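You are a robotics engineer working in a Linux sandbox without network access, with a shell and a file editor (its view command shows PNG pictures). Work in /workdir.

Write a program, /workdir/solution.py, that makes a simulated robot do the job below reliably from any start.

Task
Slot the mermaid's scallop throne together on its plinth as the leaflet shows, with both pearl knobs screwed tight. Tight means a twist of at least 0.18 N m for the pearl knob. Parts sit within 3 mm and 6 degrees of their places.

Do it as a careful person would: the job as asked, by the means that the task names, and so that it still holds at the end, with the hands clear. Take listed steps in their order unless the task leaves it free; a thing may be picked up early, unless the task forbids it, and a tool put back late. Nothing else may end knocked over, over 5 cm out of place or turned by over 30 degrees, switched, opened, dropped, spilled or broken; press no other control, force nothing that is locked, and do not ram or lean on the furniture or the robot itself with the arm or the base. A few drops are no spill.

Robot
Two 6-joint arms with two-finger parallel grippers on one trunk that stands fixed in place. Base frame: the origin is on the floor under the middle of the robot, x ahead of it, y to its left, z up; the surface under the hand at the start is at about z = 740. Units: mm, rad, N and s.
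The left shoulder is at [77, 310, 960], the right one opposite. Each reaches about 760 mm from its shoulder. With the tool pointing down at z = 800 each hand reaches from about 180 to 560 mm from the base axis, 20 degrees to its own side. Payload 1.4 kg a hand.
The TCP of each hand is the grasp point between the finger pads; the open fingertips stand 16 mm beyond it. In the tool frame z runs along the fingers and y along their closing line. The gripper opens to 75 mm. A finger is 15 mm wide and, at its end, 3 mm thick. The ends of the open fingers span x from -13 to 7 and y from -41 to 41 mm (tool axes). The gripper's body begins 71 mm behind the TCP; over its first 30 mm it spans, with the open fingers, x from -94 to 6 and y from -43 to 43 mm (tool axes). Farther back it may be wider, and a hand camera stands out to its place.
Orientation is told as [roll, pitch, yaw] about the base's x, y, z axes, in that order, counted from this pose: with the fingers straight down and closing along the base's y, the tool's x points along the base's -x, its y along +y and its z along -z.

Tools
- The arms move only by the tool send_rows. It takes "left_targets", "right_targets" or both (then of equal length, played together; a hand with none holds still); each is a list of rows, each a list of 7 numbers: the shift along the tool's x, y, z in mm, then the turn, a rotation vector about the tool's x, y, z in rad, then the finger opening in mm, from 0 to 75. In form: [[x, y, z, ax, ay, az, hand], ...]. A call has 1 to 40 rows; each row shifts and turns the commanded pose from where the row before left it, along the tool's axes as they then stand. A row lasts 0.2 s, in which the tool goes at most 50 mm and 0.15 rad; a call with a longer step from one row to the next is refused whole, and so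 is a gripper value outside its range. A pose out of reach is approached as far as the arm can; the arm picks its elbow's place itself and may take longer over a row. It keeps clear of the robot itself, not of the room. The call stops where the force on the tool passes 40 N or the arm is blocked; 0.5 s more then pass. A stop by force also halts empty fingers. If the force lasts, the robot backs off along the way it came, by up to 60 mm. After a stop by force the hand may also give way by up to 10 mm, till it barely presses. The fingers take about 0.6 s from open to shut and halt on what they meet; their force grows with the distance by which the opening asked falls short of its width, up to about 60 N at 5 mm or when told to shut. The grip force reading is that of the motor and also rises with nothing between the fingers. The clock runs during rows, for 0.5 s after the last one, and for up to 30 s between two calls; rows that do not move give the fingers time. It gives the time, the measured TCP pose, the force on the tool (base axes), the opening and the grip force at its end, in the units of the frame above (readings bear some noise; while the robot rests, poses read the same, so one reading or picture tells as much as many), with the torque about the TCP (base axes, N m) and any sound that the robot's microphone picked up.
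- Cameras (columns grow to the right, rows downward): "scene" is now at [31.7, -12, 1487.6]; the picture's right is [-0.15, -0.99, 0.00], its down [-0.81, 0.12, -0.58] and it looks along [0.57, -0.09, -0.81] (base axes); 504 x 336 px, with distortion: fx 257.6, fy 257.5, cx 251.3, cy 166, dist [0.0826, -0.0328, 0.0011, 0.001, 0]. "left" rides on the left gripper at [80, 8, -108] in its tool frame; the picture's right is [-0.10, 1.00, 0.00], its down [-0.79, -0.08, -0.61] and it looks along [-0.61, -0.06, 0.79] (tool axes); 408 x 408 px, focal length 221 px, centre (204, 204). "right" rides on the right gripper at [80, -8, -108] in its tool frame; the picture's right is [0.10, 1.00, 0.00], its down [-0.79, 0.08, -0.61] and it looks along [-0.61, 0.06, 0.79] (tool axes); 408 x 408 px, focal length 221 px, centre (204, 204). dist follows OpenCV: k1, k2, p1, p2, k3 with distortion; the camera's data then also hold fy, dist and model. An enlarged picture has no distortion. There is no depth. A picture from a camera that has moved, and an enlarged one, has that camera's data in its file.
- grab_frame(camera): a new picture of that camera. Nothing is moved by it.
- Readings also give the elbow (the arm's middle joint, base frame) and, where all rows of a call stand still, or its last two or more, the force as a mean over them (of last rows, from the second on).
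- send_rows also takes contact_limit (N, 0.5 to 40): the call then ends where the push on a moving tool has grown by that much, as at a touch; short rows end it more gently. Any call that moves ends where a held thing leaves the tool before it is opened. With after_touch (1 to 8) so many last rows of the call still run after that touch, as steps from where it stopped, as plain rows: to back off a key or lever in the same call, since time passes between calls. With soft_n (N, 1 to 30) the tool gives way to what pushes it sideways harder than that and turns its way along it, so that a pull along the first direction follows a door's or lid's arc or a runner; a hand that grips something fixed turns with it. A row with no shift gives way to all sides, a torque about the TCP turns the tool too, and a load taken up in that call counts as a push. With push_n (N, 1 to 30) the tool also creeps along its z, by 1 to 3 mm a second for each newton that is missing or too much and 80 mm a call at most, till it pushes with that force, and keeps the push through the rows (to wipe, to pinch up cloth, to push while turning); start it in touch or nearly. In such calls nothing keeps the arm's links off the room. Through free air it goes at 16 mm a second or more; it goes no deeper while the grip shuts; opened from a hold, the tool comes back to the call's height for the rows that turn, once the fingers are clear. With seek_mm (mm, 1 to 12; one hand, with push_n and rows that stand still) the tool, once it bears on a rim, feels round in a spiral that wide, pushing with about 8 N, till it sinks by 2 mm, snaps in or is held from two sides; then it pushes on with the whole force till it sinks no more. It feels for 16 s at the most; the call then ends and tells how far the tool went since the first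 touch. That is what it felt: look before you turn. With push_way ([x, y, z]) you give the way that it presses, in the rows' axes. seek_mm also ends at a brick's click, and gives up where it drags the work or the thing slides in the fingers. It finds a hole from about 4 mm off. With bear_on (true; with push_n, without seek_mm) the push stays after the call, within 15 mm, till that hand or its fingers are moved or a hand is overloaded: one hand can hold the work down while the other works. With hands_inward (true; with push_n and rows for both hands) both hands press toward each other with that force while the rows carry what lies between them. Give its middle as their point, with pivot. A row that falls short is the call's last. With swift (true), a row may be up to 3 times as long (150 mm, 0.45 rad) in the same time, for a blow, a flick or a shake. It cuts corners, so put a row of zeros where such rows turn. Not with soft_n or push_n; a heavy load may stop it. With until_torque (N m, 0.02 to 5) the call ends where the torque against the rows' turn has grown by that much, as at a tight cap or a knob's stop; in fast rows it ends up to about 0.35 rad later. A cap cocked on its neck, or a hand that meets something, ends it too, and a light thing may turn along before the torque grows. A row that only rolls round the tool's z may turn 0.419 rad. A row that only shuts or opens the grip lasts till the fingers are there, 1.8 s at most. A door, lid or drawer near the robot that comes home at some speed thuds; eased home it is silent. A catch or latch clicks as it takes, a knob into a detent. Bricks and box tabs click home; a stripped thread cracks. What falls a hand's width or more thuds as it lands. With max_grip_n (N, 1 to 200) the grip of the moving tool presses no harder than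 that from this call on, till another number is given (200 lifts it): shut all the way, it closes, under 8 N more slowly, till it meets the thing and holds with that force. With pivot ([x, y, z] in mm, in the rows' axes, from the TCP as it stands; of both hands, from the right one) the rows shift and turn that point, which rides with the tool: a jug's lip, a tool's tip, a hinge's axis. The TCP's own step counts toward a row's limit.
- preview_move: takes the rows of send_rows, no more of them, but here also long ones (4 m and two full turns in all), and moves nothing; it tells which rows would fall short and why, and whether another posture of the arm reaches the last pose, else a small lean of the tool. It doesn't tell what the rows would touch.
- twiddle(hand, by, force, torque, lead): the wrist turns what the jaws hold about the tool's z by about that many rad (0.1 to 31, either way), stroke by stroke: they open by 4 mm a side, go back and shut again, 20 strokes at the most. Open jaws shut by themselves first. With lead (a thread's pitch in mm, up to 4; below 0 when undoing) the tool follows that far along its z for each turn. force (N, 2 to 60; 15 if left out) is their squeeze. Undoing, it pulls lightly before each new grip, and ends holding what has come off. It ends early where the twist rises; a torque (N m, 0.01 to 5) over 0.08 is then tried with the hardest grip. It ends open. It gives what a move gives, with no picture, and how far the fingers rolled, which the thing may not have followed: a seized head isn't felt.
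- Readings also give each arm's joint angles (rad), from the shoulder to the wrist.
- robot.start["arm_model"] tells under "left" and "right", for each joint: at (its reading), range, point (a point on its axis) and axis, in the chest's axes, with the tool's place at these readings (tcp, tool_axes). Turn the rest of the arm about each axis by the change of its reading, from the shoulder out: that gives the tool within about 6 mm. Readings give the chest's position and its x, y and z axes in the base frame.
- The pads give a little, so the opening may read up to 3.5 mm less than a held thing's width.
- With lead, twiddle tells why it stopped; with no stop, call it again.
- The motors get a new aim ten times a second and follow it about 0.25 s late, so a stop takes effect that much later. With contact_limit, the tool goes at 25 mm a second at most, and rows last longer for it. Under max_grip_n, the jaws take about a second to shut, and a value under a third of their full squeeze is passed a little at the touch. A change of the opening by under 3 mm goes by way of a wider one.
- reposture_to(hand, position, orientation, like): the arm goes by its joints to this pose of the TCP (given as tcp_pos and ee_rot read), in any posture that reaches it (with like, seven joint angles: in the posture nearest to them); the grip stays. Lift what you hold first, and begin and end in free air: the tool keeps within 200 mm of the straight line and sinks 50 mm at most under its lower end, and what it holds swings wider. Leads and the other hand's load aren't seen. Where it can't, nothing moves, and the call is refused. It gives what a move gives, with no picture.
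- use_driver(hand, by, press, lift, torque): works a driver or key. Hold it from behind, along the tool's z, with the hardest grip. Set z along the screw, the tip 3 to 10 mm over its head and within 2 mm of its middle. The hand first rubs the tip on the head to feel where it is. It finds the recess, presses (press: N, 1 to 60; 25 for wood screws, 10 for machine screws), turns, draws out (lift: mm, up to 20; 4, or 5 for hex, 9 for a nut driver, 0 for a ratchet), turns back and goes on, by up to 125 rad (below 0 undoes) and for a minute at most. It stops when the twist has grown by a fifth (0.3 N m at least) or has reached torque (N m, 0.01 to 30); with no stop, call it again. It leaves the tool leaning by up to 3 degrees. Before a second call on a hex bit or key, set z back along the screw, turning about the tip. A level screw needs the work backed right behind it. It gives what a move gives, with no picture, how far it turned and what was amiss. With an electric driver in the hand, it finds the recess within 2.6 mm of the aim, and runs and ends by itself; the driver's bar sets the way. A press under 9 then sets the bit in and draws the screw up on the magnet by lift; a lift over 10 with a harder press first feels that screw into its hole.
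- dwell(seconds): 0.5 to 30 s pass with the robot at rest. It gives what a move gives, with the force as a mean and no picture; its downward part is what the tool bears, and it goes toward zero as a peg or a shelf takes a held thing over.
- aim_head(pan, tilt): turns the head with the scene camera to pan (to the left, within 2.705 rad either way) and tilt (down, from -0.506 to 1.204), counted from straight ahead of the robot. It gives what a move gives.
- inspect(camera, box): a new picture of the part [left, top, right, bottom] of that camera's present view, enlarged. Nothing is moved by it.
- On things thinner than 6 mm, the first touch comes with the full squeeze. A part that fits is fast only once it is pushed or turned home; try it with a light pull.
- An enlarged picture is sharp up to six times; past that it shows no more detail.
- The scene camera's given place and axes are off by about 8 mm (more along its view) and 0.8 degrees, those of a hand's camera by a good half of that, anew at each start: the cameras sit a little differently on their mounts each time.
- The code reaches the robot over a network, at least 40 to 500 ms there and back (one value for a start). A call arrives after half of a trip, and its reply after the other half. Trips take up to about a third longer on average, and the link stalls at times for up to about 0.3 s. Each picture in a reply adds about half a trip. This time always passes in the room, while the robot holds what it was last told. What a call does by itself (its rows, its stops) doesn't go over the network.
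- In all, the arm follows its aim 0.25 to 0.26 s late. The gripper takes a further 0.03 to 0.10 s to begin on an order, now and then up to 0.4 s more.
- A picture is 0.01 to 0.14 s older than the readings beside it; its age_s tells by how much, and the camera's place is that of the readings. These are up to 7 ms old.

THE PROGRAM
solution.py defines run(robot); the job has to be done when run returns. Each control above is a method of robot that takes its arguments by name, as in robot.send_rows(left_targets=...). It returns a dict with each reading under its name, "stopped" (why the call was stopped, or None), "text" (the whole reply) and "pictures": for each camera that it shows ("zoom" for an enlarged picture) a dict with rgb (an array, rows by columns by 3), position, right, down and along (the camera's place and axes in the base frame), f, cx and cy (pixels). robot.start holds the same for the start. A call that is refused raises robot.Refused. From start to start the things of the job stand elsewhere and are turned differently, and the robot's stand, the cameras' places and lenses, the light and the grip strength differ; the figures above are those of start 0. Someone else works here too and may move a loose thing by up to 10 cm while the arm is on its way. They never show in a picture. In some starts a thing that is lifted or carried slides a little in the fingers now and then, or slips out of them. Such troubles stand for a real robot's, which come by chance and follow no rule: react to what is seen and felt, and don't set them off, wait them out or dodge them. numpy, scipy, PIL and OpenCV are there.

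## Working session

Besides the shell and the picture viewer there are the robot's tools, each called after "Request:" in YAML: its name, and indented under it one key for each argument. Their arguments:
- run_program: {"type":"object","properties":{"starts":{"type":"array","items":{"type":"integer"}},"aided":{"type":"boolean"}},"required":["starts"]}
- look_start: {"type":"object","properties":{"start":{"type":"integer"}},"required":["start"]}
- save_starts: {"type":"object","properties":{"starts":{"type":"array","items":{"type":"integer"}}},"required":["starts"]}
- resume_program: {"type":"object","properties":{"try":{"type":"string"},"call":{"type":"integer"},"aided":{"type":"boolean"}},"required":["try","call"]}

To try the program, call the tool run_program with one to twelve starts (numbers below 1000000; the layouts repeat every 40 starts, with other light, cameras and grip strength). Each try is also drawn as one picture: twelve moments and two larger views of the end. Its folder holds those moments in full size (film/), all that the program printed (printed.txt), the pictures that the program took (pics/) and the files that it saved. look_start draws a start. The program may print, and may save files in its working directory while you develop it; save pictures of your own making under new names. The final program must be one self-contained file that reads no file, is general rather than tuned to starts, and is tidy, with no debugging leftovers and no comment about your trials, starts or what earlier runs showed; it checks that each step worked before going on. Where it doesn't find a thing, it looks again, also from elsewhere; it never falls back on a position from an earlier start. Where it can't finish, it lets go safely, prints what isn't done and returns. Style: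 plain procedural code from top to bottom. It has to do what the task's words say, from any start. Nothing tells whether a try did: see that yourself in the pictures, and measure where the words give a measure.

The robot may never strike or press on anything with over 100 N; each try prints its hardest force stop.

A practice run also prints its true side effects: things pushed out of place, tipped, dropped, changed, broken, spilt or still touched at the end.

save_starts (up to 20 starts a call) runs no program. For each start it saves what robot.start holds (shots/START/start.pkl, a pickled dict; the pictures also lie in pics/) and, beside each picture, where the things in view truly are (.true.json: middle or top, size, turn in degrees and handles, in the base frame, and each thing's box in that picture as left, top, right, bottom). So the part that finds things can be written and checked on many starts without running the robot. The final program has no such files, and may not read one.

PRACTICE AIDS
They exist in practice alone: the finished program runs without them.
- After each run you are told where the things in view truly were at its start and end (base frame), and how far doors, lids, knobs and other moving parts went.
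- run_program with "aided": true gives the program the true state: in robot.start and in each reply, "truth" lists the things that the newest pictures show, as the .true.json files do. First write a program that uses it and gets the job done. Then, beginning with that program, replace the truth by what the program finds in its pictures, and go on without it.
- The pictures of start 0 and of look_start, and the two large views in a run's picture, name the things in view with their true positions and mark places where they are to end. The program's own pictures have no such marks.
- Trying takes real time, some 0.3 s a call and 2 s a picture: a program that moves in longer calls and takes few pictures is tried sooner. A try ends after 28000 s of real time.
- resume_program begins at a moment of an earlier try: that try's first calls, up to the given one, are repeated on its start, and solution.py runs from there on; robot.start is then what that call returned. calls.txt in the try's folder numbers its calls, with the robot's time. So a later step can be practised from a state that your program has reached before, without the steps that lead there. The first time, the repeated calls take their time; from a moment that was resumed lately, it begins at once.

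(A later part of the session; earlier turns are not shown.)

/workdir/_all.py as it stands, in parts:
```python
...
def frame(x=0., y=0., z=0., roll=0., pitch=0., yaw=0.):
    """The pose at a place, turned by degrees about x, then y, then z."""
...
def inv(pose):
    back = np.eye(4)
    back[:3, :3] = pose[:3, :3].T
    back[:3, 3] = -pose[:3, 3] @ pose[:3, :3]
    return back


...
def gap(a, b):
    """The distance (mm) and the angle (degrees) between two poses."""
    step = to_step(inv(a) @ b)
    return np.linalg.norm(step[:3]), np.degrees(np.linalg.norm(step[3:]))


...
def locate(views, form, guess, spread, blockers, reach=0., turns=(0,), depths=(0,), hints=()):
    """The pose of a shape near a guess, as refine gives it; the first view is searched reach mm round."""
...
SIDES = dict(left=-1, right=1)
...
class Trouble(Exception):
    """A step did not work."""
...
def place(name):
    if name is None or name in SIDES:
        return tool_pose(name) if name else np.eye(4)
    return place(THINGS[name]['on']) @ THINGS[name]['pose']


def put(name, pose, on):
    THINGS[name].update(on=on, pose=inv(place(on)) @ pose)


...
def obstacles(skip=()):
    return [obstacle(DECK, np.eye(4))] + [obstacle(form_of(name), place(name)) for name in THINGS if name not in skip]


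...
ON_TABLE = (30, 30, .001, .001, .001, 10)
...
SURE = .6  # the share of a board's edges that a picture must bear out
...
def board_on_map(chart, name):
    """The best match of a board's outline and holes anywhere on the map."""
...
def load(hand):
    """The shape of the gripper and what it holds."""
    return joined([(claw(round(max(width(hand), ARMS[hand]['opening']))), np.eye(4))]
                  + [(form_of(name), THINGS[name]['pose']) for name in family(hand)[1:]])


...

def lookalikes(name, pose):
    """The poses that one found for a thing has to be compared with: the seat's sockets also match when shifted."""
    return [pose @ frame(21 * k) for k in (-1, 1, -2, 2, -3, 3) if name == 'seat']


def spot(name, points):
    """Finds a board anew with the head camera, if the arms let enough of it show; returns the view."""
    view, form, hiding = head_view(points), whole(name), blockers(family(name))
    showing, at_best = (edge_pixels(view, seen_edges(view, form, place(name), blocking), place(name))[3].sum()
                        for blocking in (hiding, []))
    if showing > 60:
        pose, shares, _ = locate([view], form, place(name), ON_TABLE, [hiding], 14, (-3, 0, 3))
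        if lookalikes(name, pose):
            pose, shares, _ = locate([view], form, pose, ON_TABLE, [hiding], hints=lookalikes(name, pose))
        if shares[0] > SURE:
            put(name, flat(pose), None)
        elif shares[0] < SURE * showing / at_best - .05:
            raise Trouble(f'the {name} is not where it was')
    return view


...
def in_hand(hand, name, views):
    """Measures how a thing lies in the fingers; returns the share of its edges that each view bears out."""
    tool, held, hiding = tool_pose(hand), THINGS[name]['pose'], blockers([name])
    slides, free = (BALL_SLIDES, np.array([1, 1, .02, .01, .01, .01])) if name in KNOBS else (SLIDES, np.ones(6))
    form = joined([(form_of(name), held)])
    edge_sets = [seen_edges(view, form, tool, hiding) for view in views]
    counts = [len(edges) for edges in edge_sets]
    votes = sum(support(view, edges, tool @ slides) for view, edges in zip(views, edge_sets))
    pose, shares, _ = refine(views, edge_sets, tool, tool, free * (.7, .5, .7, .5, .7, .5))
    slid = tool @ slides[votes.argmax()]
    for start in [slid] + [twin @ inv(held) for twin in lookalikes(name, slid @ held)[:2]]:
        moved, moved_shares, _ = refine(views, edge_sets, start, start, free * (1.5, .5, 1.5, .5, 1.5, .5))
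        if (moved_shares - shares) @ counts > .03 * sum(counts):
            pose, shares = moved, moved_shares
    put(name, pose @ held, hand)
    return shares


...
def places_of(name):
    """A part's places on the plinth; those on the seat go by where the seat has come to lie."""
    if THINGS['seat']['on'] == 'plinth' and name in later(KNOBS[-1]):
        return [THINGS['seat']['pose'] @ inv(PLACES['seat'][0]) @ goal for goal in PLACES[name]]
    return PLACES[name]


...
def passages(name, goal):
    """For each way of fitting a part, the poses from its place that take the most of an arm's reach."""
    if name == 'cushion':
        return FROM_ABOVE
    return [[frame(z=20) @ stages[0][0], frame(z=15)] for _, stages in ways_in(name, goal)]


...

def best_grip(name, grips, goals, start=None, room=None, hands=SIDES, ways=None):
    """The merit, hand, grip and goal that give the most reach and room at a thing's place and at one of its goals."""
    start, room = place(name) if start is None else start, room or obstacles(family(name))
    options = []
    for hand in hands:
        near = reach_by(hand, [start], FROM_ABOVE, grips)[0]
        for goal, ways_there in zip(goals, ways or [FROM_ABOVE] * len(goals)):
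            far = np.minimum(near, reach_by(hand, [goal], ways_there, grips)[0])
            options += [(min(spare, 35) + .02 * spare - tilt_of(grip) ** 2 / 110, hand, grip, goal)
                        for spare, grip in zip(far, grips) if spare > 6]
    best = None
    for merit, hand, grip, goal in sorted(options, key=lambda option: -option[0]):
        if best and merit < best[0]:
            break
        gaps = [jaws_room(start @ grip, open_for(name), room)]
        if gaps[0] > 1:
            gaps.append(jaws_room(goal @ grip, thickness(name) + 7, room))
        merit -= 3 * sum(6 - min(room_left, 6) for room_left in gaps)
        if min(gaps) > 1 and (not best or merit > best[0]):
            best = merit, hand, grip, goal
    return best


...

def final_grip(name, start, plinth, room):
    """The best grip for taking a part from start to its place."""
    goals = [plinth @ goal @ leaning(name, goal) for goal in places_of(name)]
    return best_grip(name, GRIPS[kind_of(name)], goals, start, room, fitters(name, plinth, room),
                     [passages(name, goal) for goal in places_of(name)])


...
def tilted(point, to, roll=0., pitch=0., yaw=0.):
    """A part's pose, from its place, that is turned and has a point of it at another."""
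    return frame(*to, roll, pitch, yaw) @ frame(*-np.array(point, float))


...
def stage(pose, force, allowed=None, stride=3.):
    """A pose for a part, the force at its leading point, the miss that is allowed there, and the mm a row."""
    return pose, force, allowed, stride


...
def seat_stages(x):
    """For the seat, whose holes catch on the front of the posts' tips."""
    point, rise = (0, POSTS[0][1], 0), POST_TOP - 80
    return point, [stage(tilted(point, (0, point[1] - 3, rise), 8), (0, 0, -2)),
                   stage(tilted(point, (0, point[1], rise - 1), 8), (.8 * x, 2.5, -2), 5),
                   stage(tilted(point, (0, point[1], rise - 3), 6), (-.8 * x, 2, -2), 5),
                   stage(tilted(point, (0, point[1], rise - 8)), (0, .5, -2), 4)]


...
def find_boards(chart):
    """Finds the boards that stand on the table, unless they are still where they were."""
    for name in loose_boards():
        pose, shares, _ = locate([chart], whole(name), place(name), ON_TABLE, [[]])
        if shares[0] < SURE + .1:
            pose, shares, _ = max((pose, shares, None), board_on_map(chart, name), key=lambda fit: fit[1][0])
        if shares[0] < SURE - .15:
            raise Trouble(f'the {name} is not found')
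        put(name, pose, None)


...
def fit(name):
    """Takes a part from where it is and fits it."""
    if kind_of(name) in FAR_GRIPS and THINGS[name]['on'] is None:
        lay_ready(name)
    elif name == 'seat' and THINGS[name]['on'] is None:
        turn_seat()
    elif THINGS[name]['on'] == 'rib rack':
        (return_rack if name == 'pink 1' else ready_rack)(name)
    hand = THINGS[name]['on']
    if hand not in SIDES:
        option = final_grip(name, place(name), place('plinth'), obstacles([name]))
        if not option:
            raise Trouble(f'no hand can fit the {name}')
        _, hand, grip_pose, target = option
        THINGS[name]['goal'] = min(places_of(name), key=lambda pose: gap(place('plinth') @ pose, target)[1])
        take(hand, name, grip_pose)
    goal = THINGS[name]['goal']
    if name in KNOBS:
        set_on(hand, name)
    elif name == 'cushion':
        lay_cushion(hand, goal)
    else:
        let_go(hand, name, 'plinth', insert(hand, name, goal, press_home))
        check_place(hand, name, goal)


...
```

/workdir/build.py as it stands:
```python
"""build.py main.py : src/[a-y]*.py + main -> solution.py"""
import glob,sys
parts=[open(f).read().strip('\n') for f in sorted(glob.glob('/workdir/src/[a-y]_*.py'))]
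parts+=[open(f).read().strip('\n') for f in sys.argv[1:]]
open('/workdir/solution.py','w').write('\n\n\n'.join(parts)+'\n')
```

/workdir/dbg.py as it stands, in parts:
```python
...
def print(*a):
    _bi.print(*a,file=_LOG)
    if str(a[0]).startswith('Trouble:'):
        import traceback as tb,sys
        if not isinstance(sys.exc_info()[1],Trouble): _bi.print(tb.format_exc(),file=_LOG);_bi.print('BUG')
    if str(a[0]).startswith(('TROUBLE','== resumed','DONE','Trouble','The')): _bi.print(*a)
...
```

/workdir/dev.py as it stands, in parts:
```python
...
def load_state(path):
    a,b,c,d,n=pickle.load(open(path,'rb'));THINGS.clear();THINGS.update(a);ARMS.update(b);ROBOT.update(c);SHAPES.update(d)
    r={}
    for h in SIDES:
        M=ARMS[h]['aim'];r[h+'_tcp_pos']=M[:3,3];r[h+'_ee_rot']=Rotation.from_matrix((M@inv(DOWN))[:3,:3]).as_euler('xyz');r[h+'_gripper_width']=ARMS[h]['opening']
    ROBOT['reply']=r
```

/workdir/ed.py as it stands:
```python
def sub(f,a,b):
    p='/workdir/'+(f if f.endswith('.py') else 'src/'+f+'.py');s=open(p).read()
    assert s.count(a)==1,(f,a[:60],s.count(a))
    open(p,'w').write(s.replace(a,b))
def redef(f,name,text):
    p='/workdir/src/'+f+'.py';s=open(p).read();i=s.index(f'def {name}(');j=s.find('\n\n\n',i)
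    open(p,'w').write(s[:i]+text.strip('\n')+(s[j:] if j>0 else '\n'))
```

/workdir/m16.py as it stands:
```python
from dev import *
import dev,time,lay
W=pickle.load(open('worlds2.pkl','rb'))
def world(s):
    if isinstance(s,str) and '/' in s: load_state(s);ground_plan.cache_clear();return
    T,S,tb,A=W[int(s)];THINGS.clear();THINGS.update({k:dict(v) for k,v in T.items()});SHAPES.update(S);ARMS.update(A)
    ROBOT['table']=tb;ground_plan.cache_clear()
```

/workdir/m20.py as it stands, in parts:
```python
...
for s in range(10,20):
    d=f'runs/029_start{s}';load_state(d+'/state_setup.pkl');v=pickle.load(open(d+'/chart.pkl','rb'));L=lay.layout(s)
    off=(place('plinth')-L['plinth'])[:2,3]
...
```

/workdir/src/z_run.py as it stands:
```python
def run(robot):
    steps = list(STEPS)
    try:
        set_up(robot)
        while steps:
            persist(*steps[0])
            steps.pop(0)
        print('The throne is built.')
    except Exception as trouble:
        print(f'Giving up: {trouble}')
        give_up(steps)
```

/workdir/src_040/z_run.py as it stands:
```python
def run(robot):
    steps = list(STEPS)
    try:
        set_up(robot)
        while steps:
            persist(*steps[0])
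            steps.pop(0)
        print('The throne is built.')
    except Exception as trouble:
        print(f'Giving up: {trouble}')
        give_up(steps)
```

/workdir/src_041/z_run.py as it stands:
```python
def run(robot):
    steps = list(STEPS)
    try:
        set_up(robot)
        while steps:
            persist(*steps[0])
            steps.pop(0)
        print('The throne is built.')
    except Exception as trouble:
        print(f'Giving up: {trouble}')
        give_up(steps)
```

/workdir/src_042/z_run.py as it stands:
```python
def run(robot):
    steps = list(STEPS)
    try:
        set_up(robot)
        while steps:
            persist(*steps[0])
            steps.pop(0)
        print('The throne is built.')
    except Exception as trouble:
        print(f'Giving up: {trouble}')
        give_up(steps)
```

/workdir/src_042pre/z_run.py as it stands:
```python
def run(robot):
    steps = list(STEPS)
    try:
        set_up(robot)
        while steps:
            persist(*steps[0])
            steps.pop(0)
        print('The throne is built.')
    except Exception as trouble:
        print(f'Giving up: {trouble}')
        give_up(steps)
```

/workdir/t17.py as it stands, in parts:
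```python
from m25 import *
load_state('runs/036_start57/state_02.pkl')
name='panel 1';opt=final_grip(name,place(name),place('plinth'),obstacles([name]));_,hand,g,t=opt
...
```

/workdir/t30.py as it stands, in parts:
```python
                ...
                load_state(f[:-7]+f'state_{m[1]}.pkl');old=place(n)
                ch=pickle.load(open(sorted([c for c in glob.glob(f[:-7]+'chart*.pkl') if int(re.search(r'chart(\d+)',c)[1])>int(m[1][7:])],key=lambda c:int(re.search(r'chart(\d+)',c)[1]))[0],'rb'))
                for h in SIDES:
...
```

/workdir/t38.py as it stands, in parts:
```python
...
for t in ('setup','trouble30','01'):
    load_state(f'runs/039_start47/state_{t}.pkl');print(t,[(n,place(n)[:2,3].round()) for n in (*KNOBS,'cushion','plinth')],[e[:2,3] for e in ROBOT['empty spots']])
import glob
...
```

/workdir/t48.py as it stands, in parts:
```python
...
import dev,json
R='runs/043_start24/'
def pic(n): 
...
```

```bash
cd /workdir; python3 - <<'EOF'
from ed import *
sub('h_sight','''def lookalikes(name, pose):
    """The poses that one found for a thing has to be compared with: the seat's sockets also match when shifted."""
    return [pose @ frame(21 * k) for k in (-1, 1, -2, 2, -3, 3) if name == 'seat']


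''','')
sub('h_sight','''        if lookalikes(name, pose):
            pose, shares, _ = locate([view], form, pose, ON_TABLE, [hiding], hints=lookalikes(name, pose))
''','''        if name == 'seat' and gap(pose, place(name))[0] > 6:  # a near search may match its sockets one over
            raise Trouble('the seat has been moved')
''')
sub('h_sight','''    for start in [slid] + [twin @ inv(held) for twin in lookalikes(name, slid @ held)[:2]]:
''','''    for sockets in (0, -1, 1, -2, 2) if name == 'seat' else (0,):  # the seat looks much the same a socket farther
        start = slid @ held @ frame(21 * sockets) @ inv(held)
''')
sub('l_start',"        if shares[0] < SURE + .1:\n","        if shares[0] < SURE + .1 or name == 'seat':\n")
sub('k_fit','''    """For the seat, whose holes catch on the front of the posts' tips."""''','''    """For the seat, whose holes catch on the front of the posts' tips; lower down it is drawn off them again."""''')
sub('k_fit','''(0, .5, -2), 4)]''','''(0, .5, -2), 4),
                   stage(tilted(point, (0, point[1] - 1, 2)), (0, -2.5, -3), 7, 2.)]''')
sub('i_plan','hands=SIDES, ways=None):','hands=SIDES, ways=None, least=6):')
sub('i_plan','if spare > 6]\n    best = None','if spare > least]\n    best = None')
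sub('i_plan','''def final_grip(name, start, plinth, room):
    """The best grip for taking a part from start to its place."""''','''def final_grip(name, start, plinth, room, least=6):
    """The best grip for taking a part from start to its place, with at least so much leeway for the arm."""''')
sub('i_plan',"[passages(name, goal) for goal in places_of(name)])","[passages(name, goal) for goal in places_of(name)], least)")
sub('n_job',"""        option = final_grip(name, place(name), place('plinth'), obstacles([name]))
""","""        scene = name, place(name), place('plinth'), obstacles([name])
        option = final_grip(*scene) or final_grip(*scene, 0)
""")
EOF
cat > t50.py <<'EOF'
from dev import *
import dev,time
R='runs/043_start24/'
import glob
# the seat pushed along its sockets: does the full search find it?
for d in ('runs/041_start21/','runs/040_start52/','runs/039_start47/','runs/036_start57/'):
    for f in sorted(glob.glob(d+'chart*.pkl'),key=lambda f:int(f.split('chart')[1][:-4]))[:2]:
        load_state(d+'state_setup.pkl');c=pickle.load(open(f,'rb'))
        if int(f.split('chart')[1][:-4])>260: continue
        true=board_on_map(c,'seat')[0];out=[]
        for dx in (0,21,-21,42,60):
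            put('seat',true@frame(dx),None);t=time.time();find_boards(c);out.append((round(gap(true,place('seat'))[0],1),round(time.time()-t,1)))
        print(f,out)
EOF
python3 t50.py 2>&1 | sed 's/np.float64//g' | head; python3 t48.py 2>&1 | tail -3; sed -i '/^old=place/,/^print(res)/d' t48.py; python3 t48.py; pkill -f ksim.py; cat k1.txt k2.txt | grep -c "^=="; grep -h -A3 FAILED k1.txt k2.txt | cut -c1-150; grep -h -B2 -A1 "seat laid" k1.txt k2.txt | cut -c1-120
```

```text
runs/041_start21/chart7.pkl [((0.0), 0.8), ((0.0), 0.7), ((0.0), 0.7), ((0.0), 0.7), ((0.0), 0.7)]
runs/040_start52/chart7.pkl [((0.0), 0.8), ((0.0), 0.7), ((0.0), 0.7), ((0.0), 0.7), ((0.0), 0.7)]
runs/040_start52/chart219.pkl [((0.0), 2.9), ((0.0), 1.5), ((0.0), 1.4), ((0.0), 1.5), ((0.0), 1.4)]
runs/039_start47/chart7.pkl [((0.0), 0.7), ((0.0), 0.7), ((0.0), 0.7), ((0.0), 0.7), ((0.0), 0.8)]
runs/039_start47/chart38.pkl [((0.0), 0.7), ((0.0), 0.7), ((0.0), 0.7), ((0.0), 0.7), ((0.0), 0.7)]
runs/036_start57/chart7.pkl [((0.0), 2.6), ((0.0), 0.8), ((0.0), 0.8), ((0.0), 0.8), ((0.0), 0.8)]
runs/036_start57/chart83.pkl [((0.0), 1.3), ((0.0), 0.8), ((0.0), 0.8), ((0.0), 0.8), ((0.0), 0.8)]
  File "/workdir/_all.py", line 1053, in spot
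    raise Trouble('the seat has been moved')
dev.Trouble: the seat has been moved
[0.81] [-20.54   0.34  -3.66   0.2    0.18  -0.07]
[0.83] [ 0.01 -0.02 -0.03  0.   -0.    0.01]
60
== 1013 FAILED at 3 fit ('panel 2',) plinth [ 405. -120.] -95 drags 3 sim 178 real 8
     [0] overlap plinth cushion -93
     [3] Trouble: no hand can fit the panel 2 
== 1014 RACK [76.  0.] plinth [368.   7.] -77 drags 2 sim 365 real 20
--
== 1022 FAILED at 4 fit ('rail 1',) plinth [285.  33.] -44 drags 3 sim 225 real 17
     [4] Trouble: no hand can fit the rail 1 
== 1023 RACK [115.   8.] plinth [399. -96.] -87 drags 7 sim 457 real 39
     [0] Trouble: (pushed knob 2 to [ 393. -115.]) 
== 1012 RACK [100.   3.] plinth [400. -11.] -82 drags 4 sim 424 real 20
     [0] Trouble: (pushed knob 1 to [ 365. -128.]) 
     [6] seat laid right [ 489. -433.] -103
     [6] merit seat 35 right 10
```

```bash
cd /workdir; ls src; wc -l src/*.py; python3 build.py src/z_run.py; awk 'length>120' solution.py | head; wc -l solution.py; python3 -m pyflakes solution.py 2>&1 | head
```

```text
a_geometry.py
b_shapes.py
c_vision.py
d_arm.py
e_world.py
f_survey.py
g_motion.py
h_sight.py
i_plan.py
j_handle.py
k_fit.py
l_start.py
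m_knob.py
n_job.py
z_run.py
    58 src/a_geometry.py
   144 src/b_shapes.py
   171 src/c_vision.py
    72 src/d_arm.py
   175 src/e_world.py
   199 src/f_survey.py
   194 src/g_motion.py
   113 src/h_sight.py
   332 src/i_plan.py
   294 src/j_handle.py
   163 src/k_fit.py
   128 src/l_start.py
   116 src/m_knob.py
   178 src/n_job.py
    11 src/z_run.py
  2348 total
2352 solution.py
python3.13: No module named pyflakes
```

```bash
cd /workdir; (timeout 400 python3 ksim.py 35 2>&1 | tail -15) & (LAST=7 timeout 400 python3 ksim.py 1022 2>&1 | tail -15); wait
```

```text
== 1022 FAILED at 4 fit ('rail 1',) plinth [285.  33.] -44 drags 3 sim 225 real 10
     [4] Trouble: no hand can fit the rail 1 
== 35 OK plinth [ 406. -127.] -87 drags 9 sim 1137 real 28
     [6] merit seat 24 right 0
     [23] Trouble: (pushed cushion to [ 487. -264.]) 
```

```bash
cd /workdir; cat t40.py | head -40; LAST=5 timeout 300 python3 t40.py 1022:0 2>&1 | tail -40; cat src/n_job.py
```

```text
from kv import *
verbose()
ims=[]
for a in sys.argv[1:]:
    s,k=map(int,a.split(':'))
    go(s,k);ims.append(plan_img([('rib rack',ROBOT['rack home'])],text=str(s)))
show(ims,cols=2,width=2000)
PLAN [290.  24.] -50.0 [398.3  274.75] -99.45591976709595
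SET left knob 2 [240. 300.] 0
SET left cushion [280. 380.] 81
DRAG plinth [333.47 -25.12] -85 to [285.93  15.73] -57 got [288.81  17.26] -76
DRAG plinth [288.81  17.26] -76 to [294.53  24.88] -53 got [294.34  27.38] -60
DRAG plinth [294.34  27.38] -60 to [290.  24.] -50 got [285.2   33.44] -44
== 1022 FAILED at 4 fit ('rail 1',) plinth [285.  33.] -44 drags 3 sim 225 real 10
     [4] Trouble: no hand can fit the rail 1 


# ---------------------------------------------------------------- the job

def lay_cushion(hand, goal):
    """Lays the cushion on the seat, front edge first."""
    name, leant = 'cushion', goal @ leaning('cushion', goal)
    travel_over(hand, place('plinth') @ leant @ inv(THINGS[name]['pose']), 45)
    for rise in (22, 9):
        bring(hand, name, frame(z=rise) @ place('plinth') @ leant)
        gauge(hand, name, goal)
    for rise in (5, 3.5):
        bring(hand, name, frame(z=rise) @ place('plinth') @ leant)
    settle(hand, frame(z=2) @ place('plinth') @ leant @ inv(THINGS[name]['pose']), 1.)
    sag = lag(hand)
    bring(hand, name, frame(z=-2) @ place(name), 3, (0, 0, -1.5), sag=sag)
    let_go(hand, name, 'plinth', sag)
    try:
        measure_place(hand, name, goal)
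    except Trouble:
        put(name, flat(place(name)), None)
        raise


def centre_cushion():
    """Where the cushion lies off its place, shuts the fingers lightly on it and slides it over, watching it go."""
    name, goal = 'cushion', THINGS['cushion']['goal']
    grips = frame(z=10) @ frame(roll=12 * goal[1, 1]) @ frame(z=-7.5) @ np.array(GRIPS[name])
    options = [(ease(hand, [place(name)], [pose])[0, 0] - gap(tool_pose(hand), place(name) @ pose)[0] / 20, hand, pose)
               for hand in SIDES for pose in grips]
    _, hand, grip_pose = max(options, key=lambda option: option[0])
    for limit in (1.8, 2., 2.2, 2.4):
        if (np.linalg.norm(miss_of(name, goal), axis=1) < (limit, 4)).all():
            return
        approach(hand, name, grip_pose, 62)
        grip(hand, 0, 6)
        for _ in range(7):
            measure_place(hand, name, goal)
            miss = between(place(name), place('plinth') @ goal) * (1, 1, 0, 0, 0, 1)
            if np.hypot(*miss[:2]) < 1.1 and abs(miss[5]) < .04:
                break
            shift(hand, .6 * miss)
        draw_off(hand, 62)
        measure_place(hand, name, goal)
    check_place(hand, name, goal)


def fit(name):
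    """Takes a part from where it is and fits it."""
    if kind_of(name) in FAR_GRIPS and THINGS[name]['on'] is None:
        lay_ready(name)
    elif name == 'seat' and THINGS[name]['on'] is None:
        turn_seat()
    elif THINGS[name]['on'] == 'rib rack':
        (return_rack if name == 'pink 1' else ready_rack)(name)
    hand = THINGS[name]['on']
    if hand not in SIDES:
        scene = name, place(name), place('plinth'), obstacles([name])
        option = final_grip(*scene) or final_grip(*scene, 0)
        if not option:
            raise Trouble(f'no hand can fit the {name}')
        _, hand, grip_pose, target = option
        THINGS[name]['goal'] = min(places_of(name), key=lambda pose: gap(place('plinth') @ pose, target)[1])
        take(hand, name, grip_pose)
    goal = THINGS[name]['goal']
    if name in KNOBS:
        set_on(hand, name)
    elif name == 'cushion':
        lay_cushion(hand, goal)
    else:
        let_go(hand, name, 'plinth', insert(hand, name, goal, press_home))
        check_place(hand, name, goal)


def arrange():
    """Draws the racks and the plinth to where the arms can work at them, and clears their ways first."""
    draw_rack('plate rack', nearer_plate_rack(), 'rail 1')
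    plinth, rack = plan_places()
    for name in (*KNOBS, 'cushion'):
        stow(name, plinth, rack)
    draw_rack('rib rack', rack, 'yellow 2')
    for slack in (18, 8):
        draw_plinth(plinth, slack)
        if lies_well('seat', place('seat'), place('plinth'), obstacles(PLACES)):
            return


def lay_ready(name):
    stow(name, place('plinth'), place('rib rack'))


def ready_rack(name):
    """Draws the rib rack to a better place, if this rib can't well be fitted from where it stands."""
    if rib_merit(name, place('rib rack')) < -8 * ROBOT['attempt']:
        goals = [frame(x, y) @ place('rib rack') @ frame(yaw=turn)
                 for x in range(-100, 61, 20) for y in range(-80, 101, 20) for turn in (-24, -12, 0, 12, 24)]
        goal, bend = rack_move([rib for rib, _ in RIBS[:-1] if THINGS[rib]['on'] == 'rib rack'], goals, return_costs)
        draw_rack('rib rack', goal, 'yellow 2', bend=bend)


def return_rack(name):
    """Draws the rib rack back to about where it stood, by its last rib."""
    for least in (8, 0, -8, -16):
        if ((gap(ROBOT['rack home'], place('rib rack')) < AT_HOME).all()
                and rib_merit(name, place('rib rack')) > least - 12 * ROBOT['attempt']):
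            return
        goal, bend = rack_move([name], homes(), home_costs)
        slack = np.clip(AT_HOME - gap(ROBOT['rack home'], goal), (6, 4), (12, 8))
        draw_rack('rib rack', goal, name, slack, bend)
    raise Trouble('the rib rack is not back in its place')


def check_seat():
    """Measures where the tightening has left the plinth and the seat."""
    for hand in SIDES:
        park(hand)
    find_board('plinth')
    check_place(None, 'seat', PLACES['seat'][0])


def check_throne():
    """Takes the hands away and makes sure that the parts on the seat are still in their places."""
    for hand in SIDES:
        park(hand)
    find_board('plinth')
    view = head_view(surround('plinth', 10))
    for name in later(KNOBS[-1]):
        if (not remeasure(name, [view], (1,) * 6)
                or (np.linalg.norm(miss_of(name, THINGS[name]['goal']), axis=1) > (3, 6)).any()):
            print(f'The {name} may be out of its place.')


STEPS = [(arrange,), (lay_ready, 'cushion'),
         *[(fit, name) for name in ('panel 1', 'panel 2', 'rail 1', 'rail 2', 'seat')],
         *[(step, name) for name in KNOBS for step in (fit, run_down)],
         *[(tighten, name) for name in (KNOBS[1], *KNOBS)],
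         (check_seat,), (lay_ready, 'cushion'),
         *[(fit, name) for name in later(KNOBS[-1])],
         (centre_cushion,), (check_throne,)]


def persist(step, *names):
    """Does a step; where it goes wrong, looks at the table again and has another go."""
    for attempt in range(8):
        ROBOT['attempt'] = attempt
        try:
            if attempt:
                look_again()
            return step(*names)
        except Exception as trouble:
            print(f'Trouble: {trouble}')
    raise Trouble('the attempts are used up')


def free_spot(hand, name):
    """The nearest clear place on the table where a hand can set down what it holds."""
    held = THINGS[name]['pose']
    foot = -np.vstack(form_of(name)['solids'])[:, 2].min()
    spots = np.array([frame(x, y, TABLE + foot, yaw=yaw) for x in range(260, 600, 30) for y in range(-450, 420, 30)
                      for yaw in range(0, 360, 30)])
    gaps = np.min([apart(name, spots, thing, place(thing)) for thing in on_table()], 0)
    spare = reach(hand, frame(z=35) @ spots @ inv(held))
    merit = gaps.clip(None, 50) + spare.clip(None, 30) - 999 * (beyond_table(name, spots) > -40)
    return spots[(merit - .02 * np.linalg.norm((spots - place(name))[:, :3, 3], axis=1)).argmax()]


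def give_up(steps):
    """Sets down what the hands hold, takes them away, and tells which steps are left."""
    for hand in ARMS:
        try:
            back_off(hand)
            for name in family(hand)[1:]:
                THINGS[name]['spot'] = free_spot(hand, name)
                set_down(hand, name)
            park(hand)
        except Exception as trouble:
            print(f'Trouble: {trouble}')
    print('Not done: ' + ', '.join(' '.join([step.__name__.replace('_', ' '), *names]) for step, *names in steps))
```

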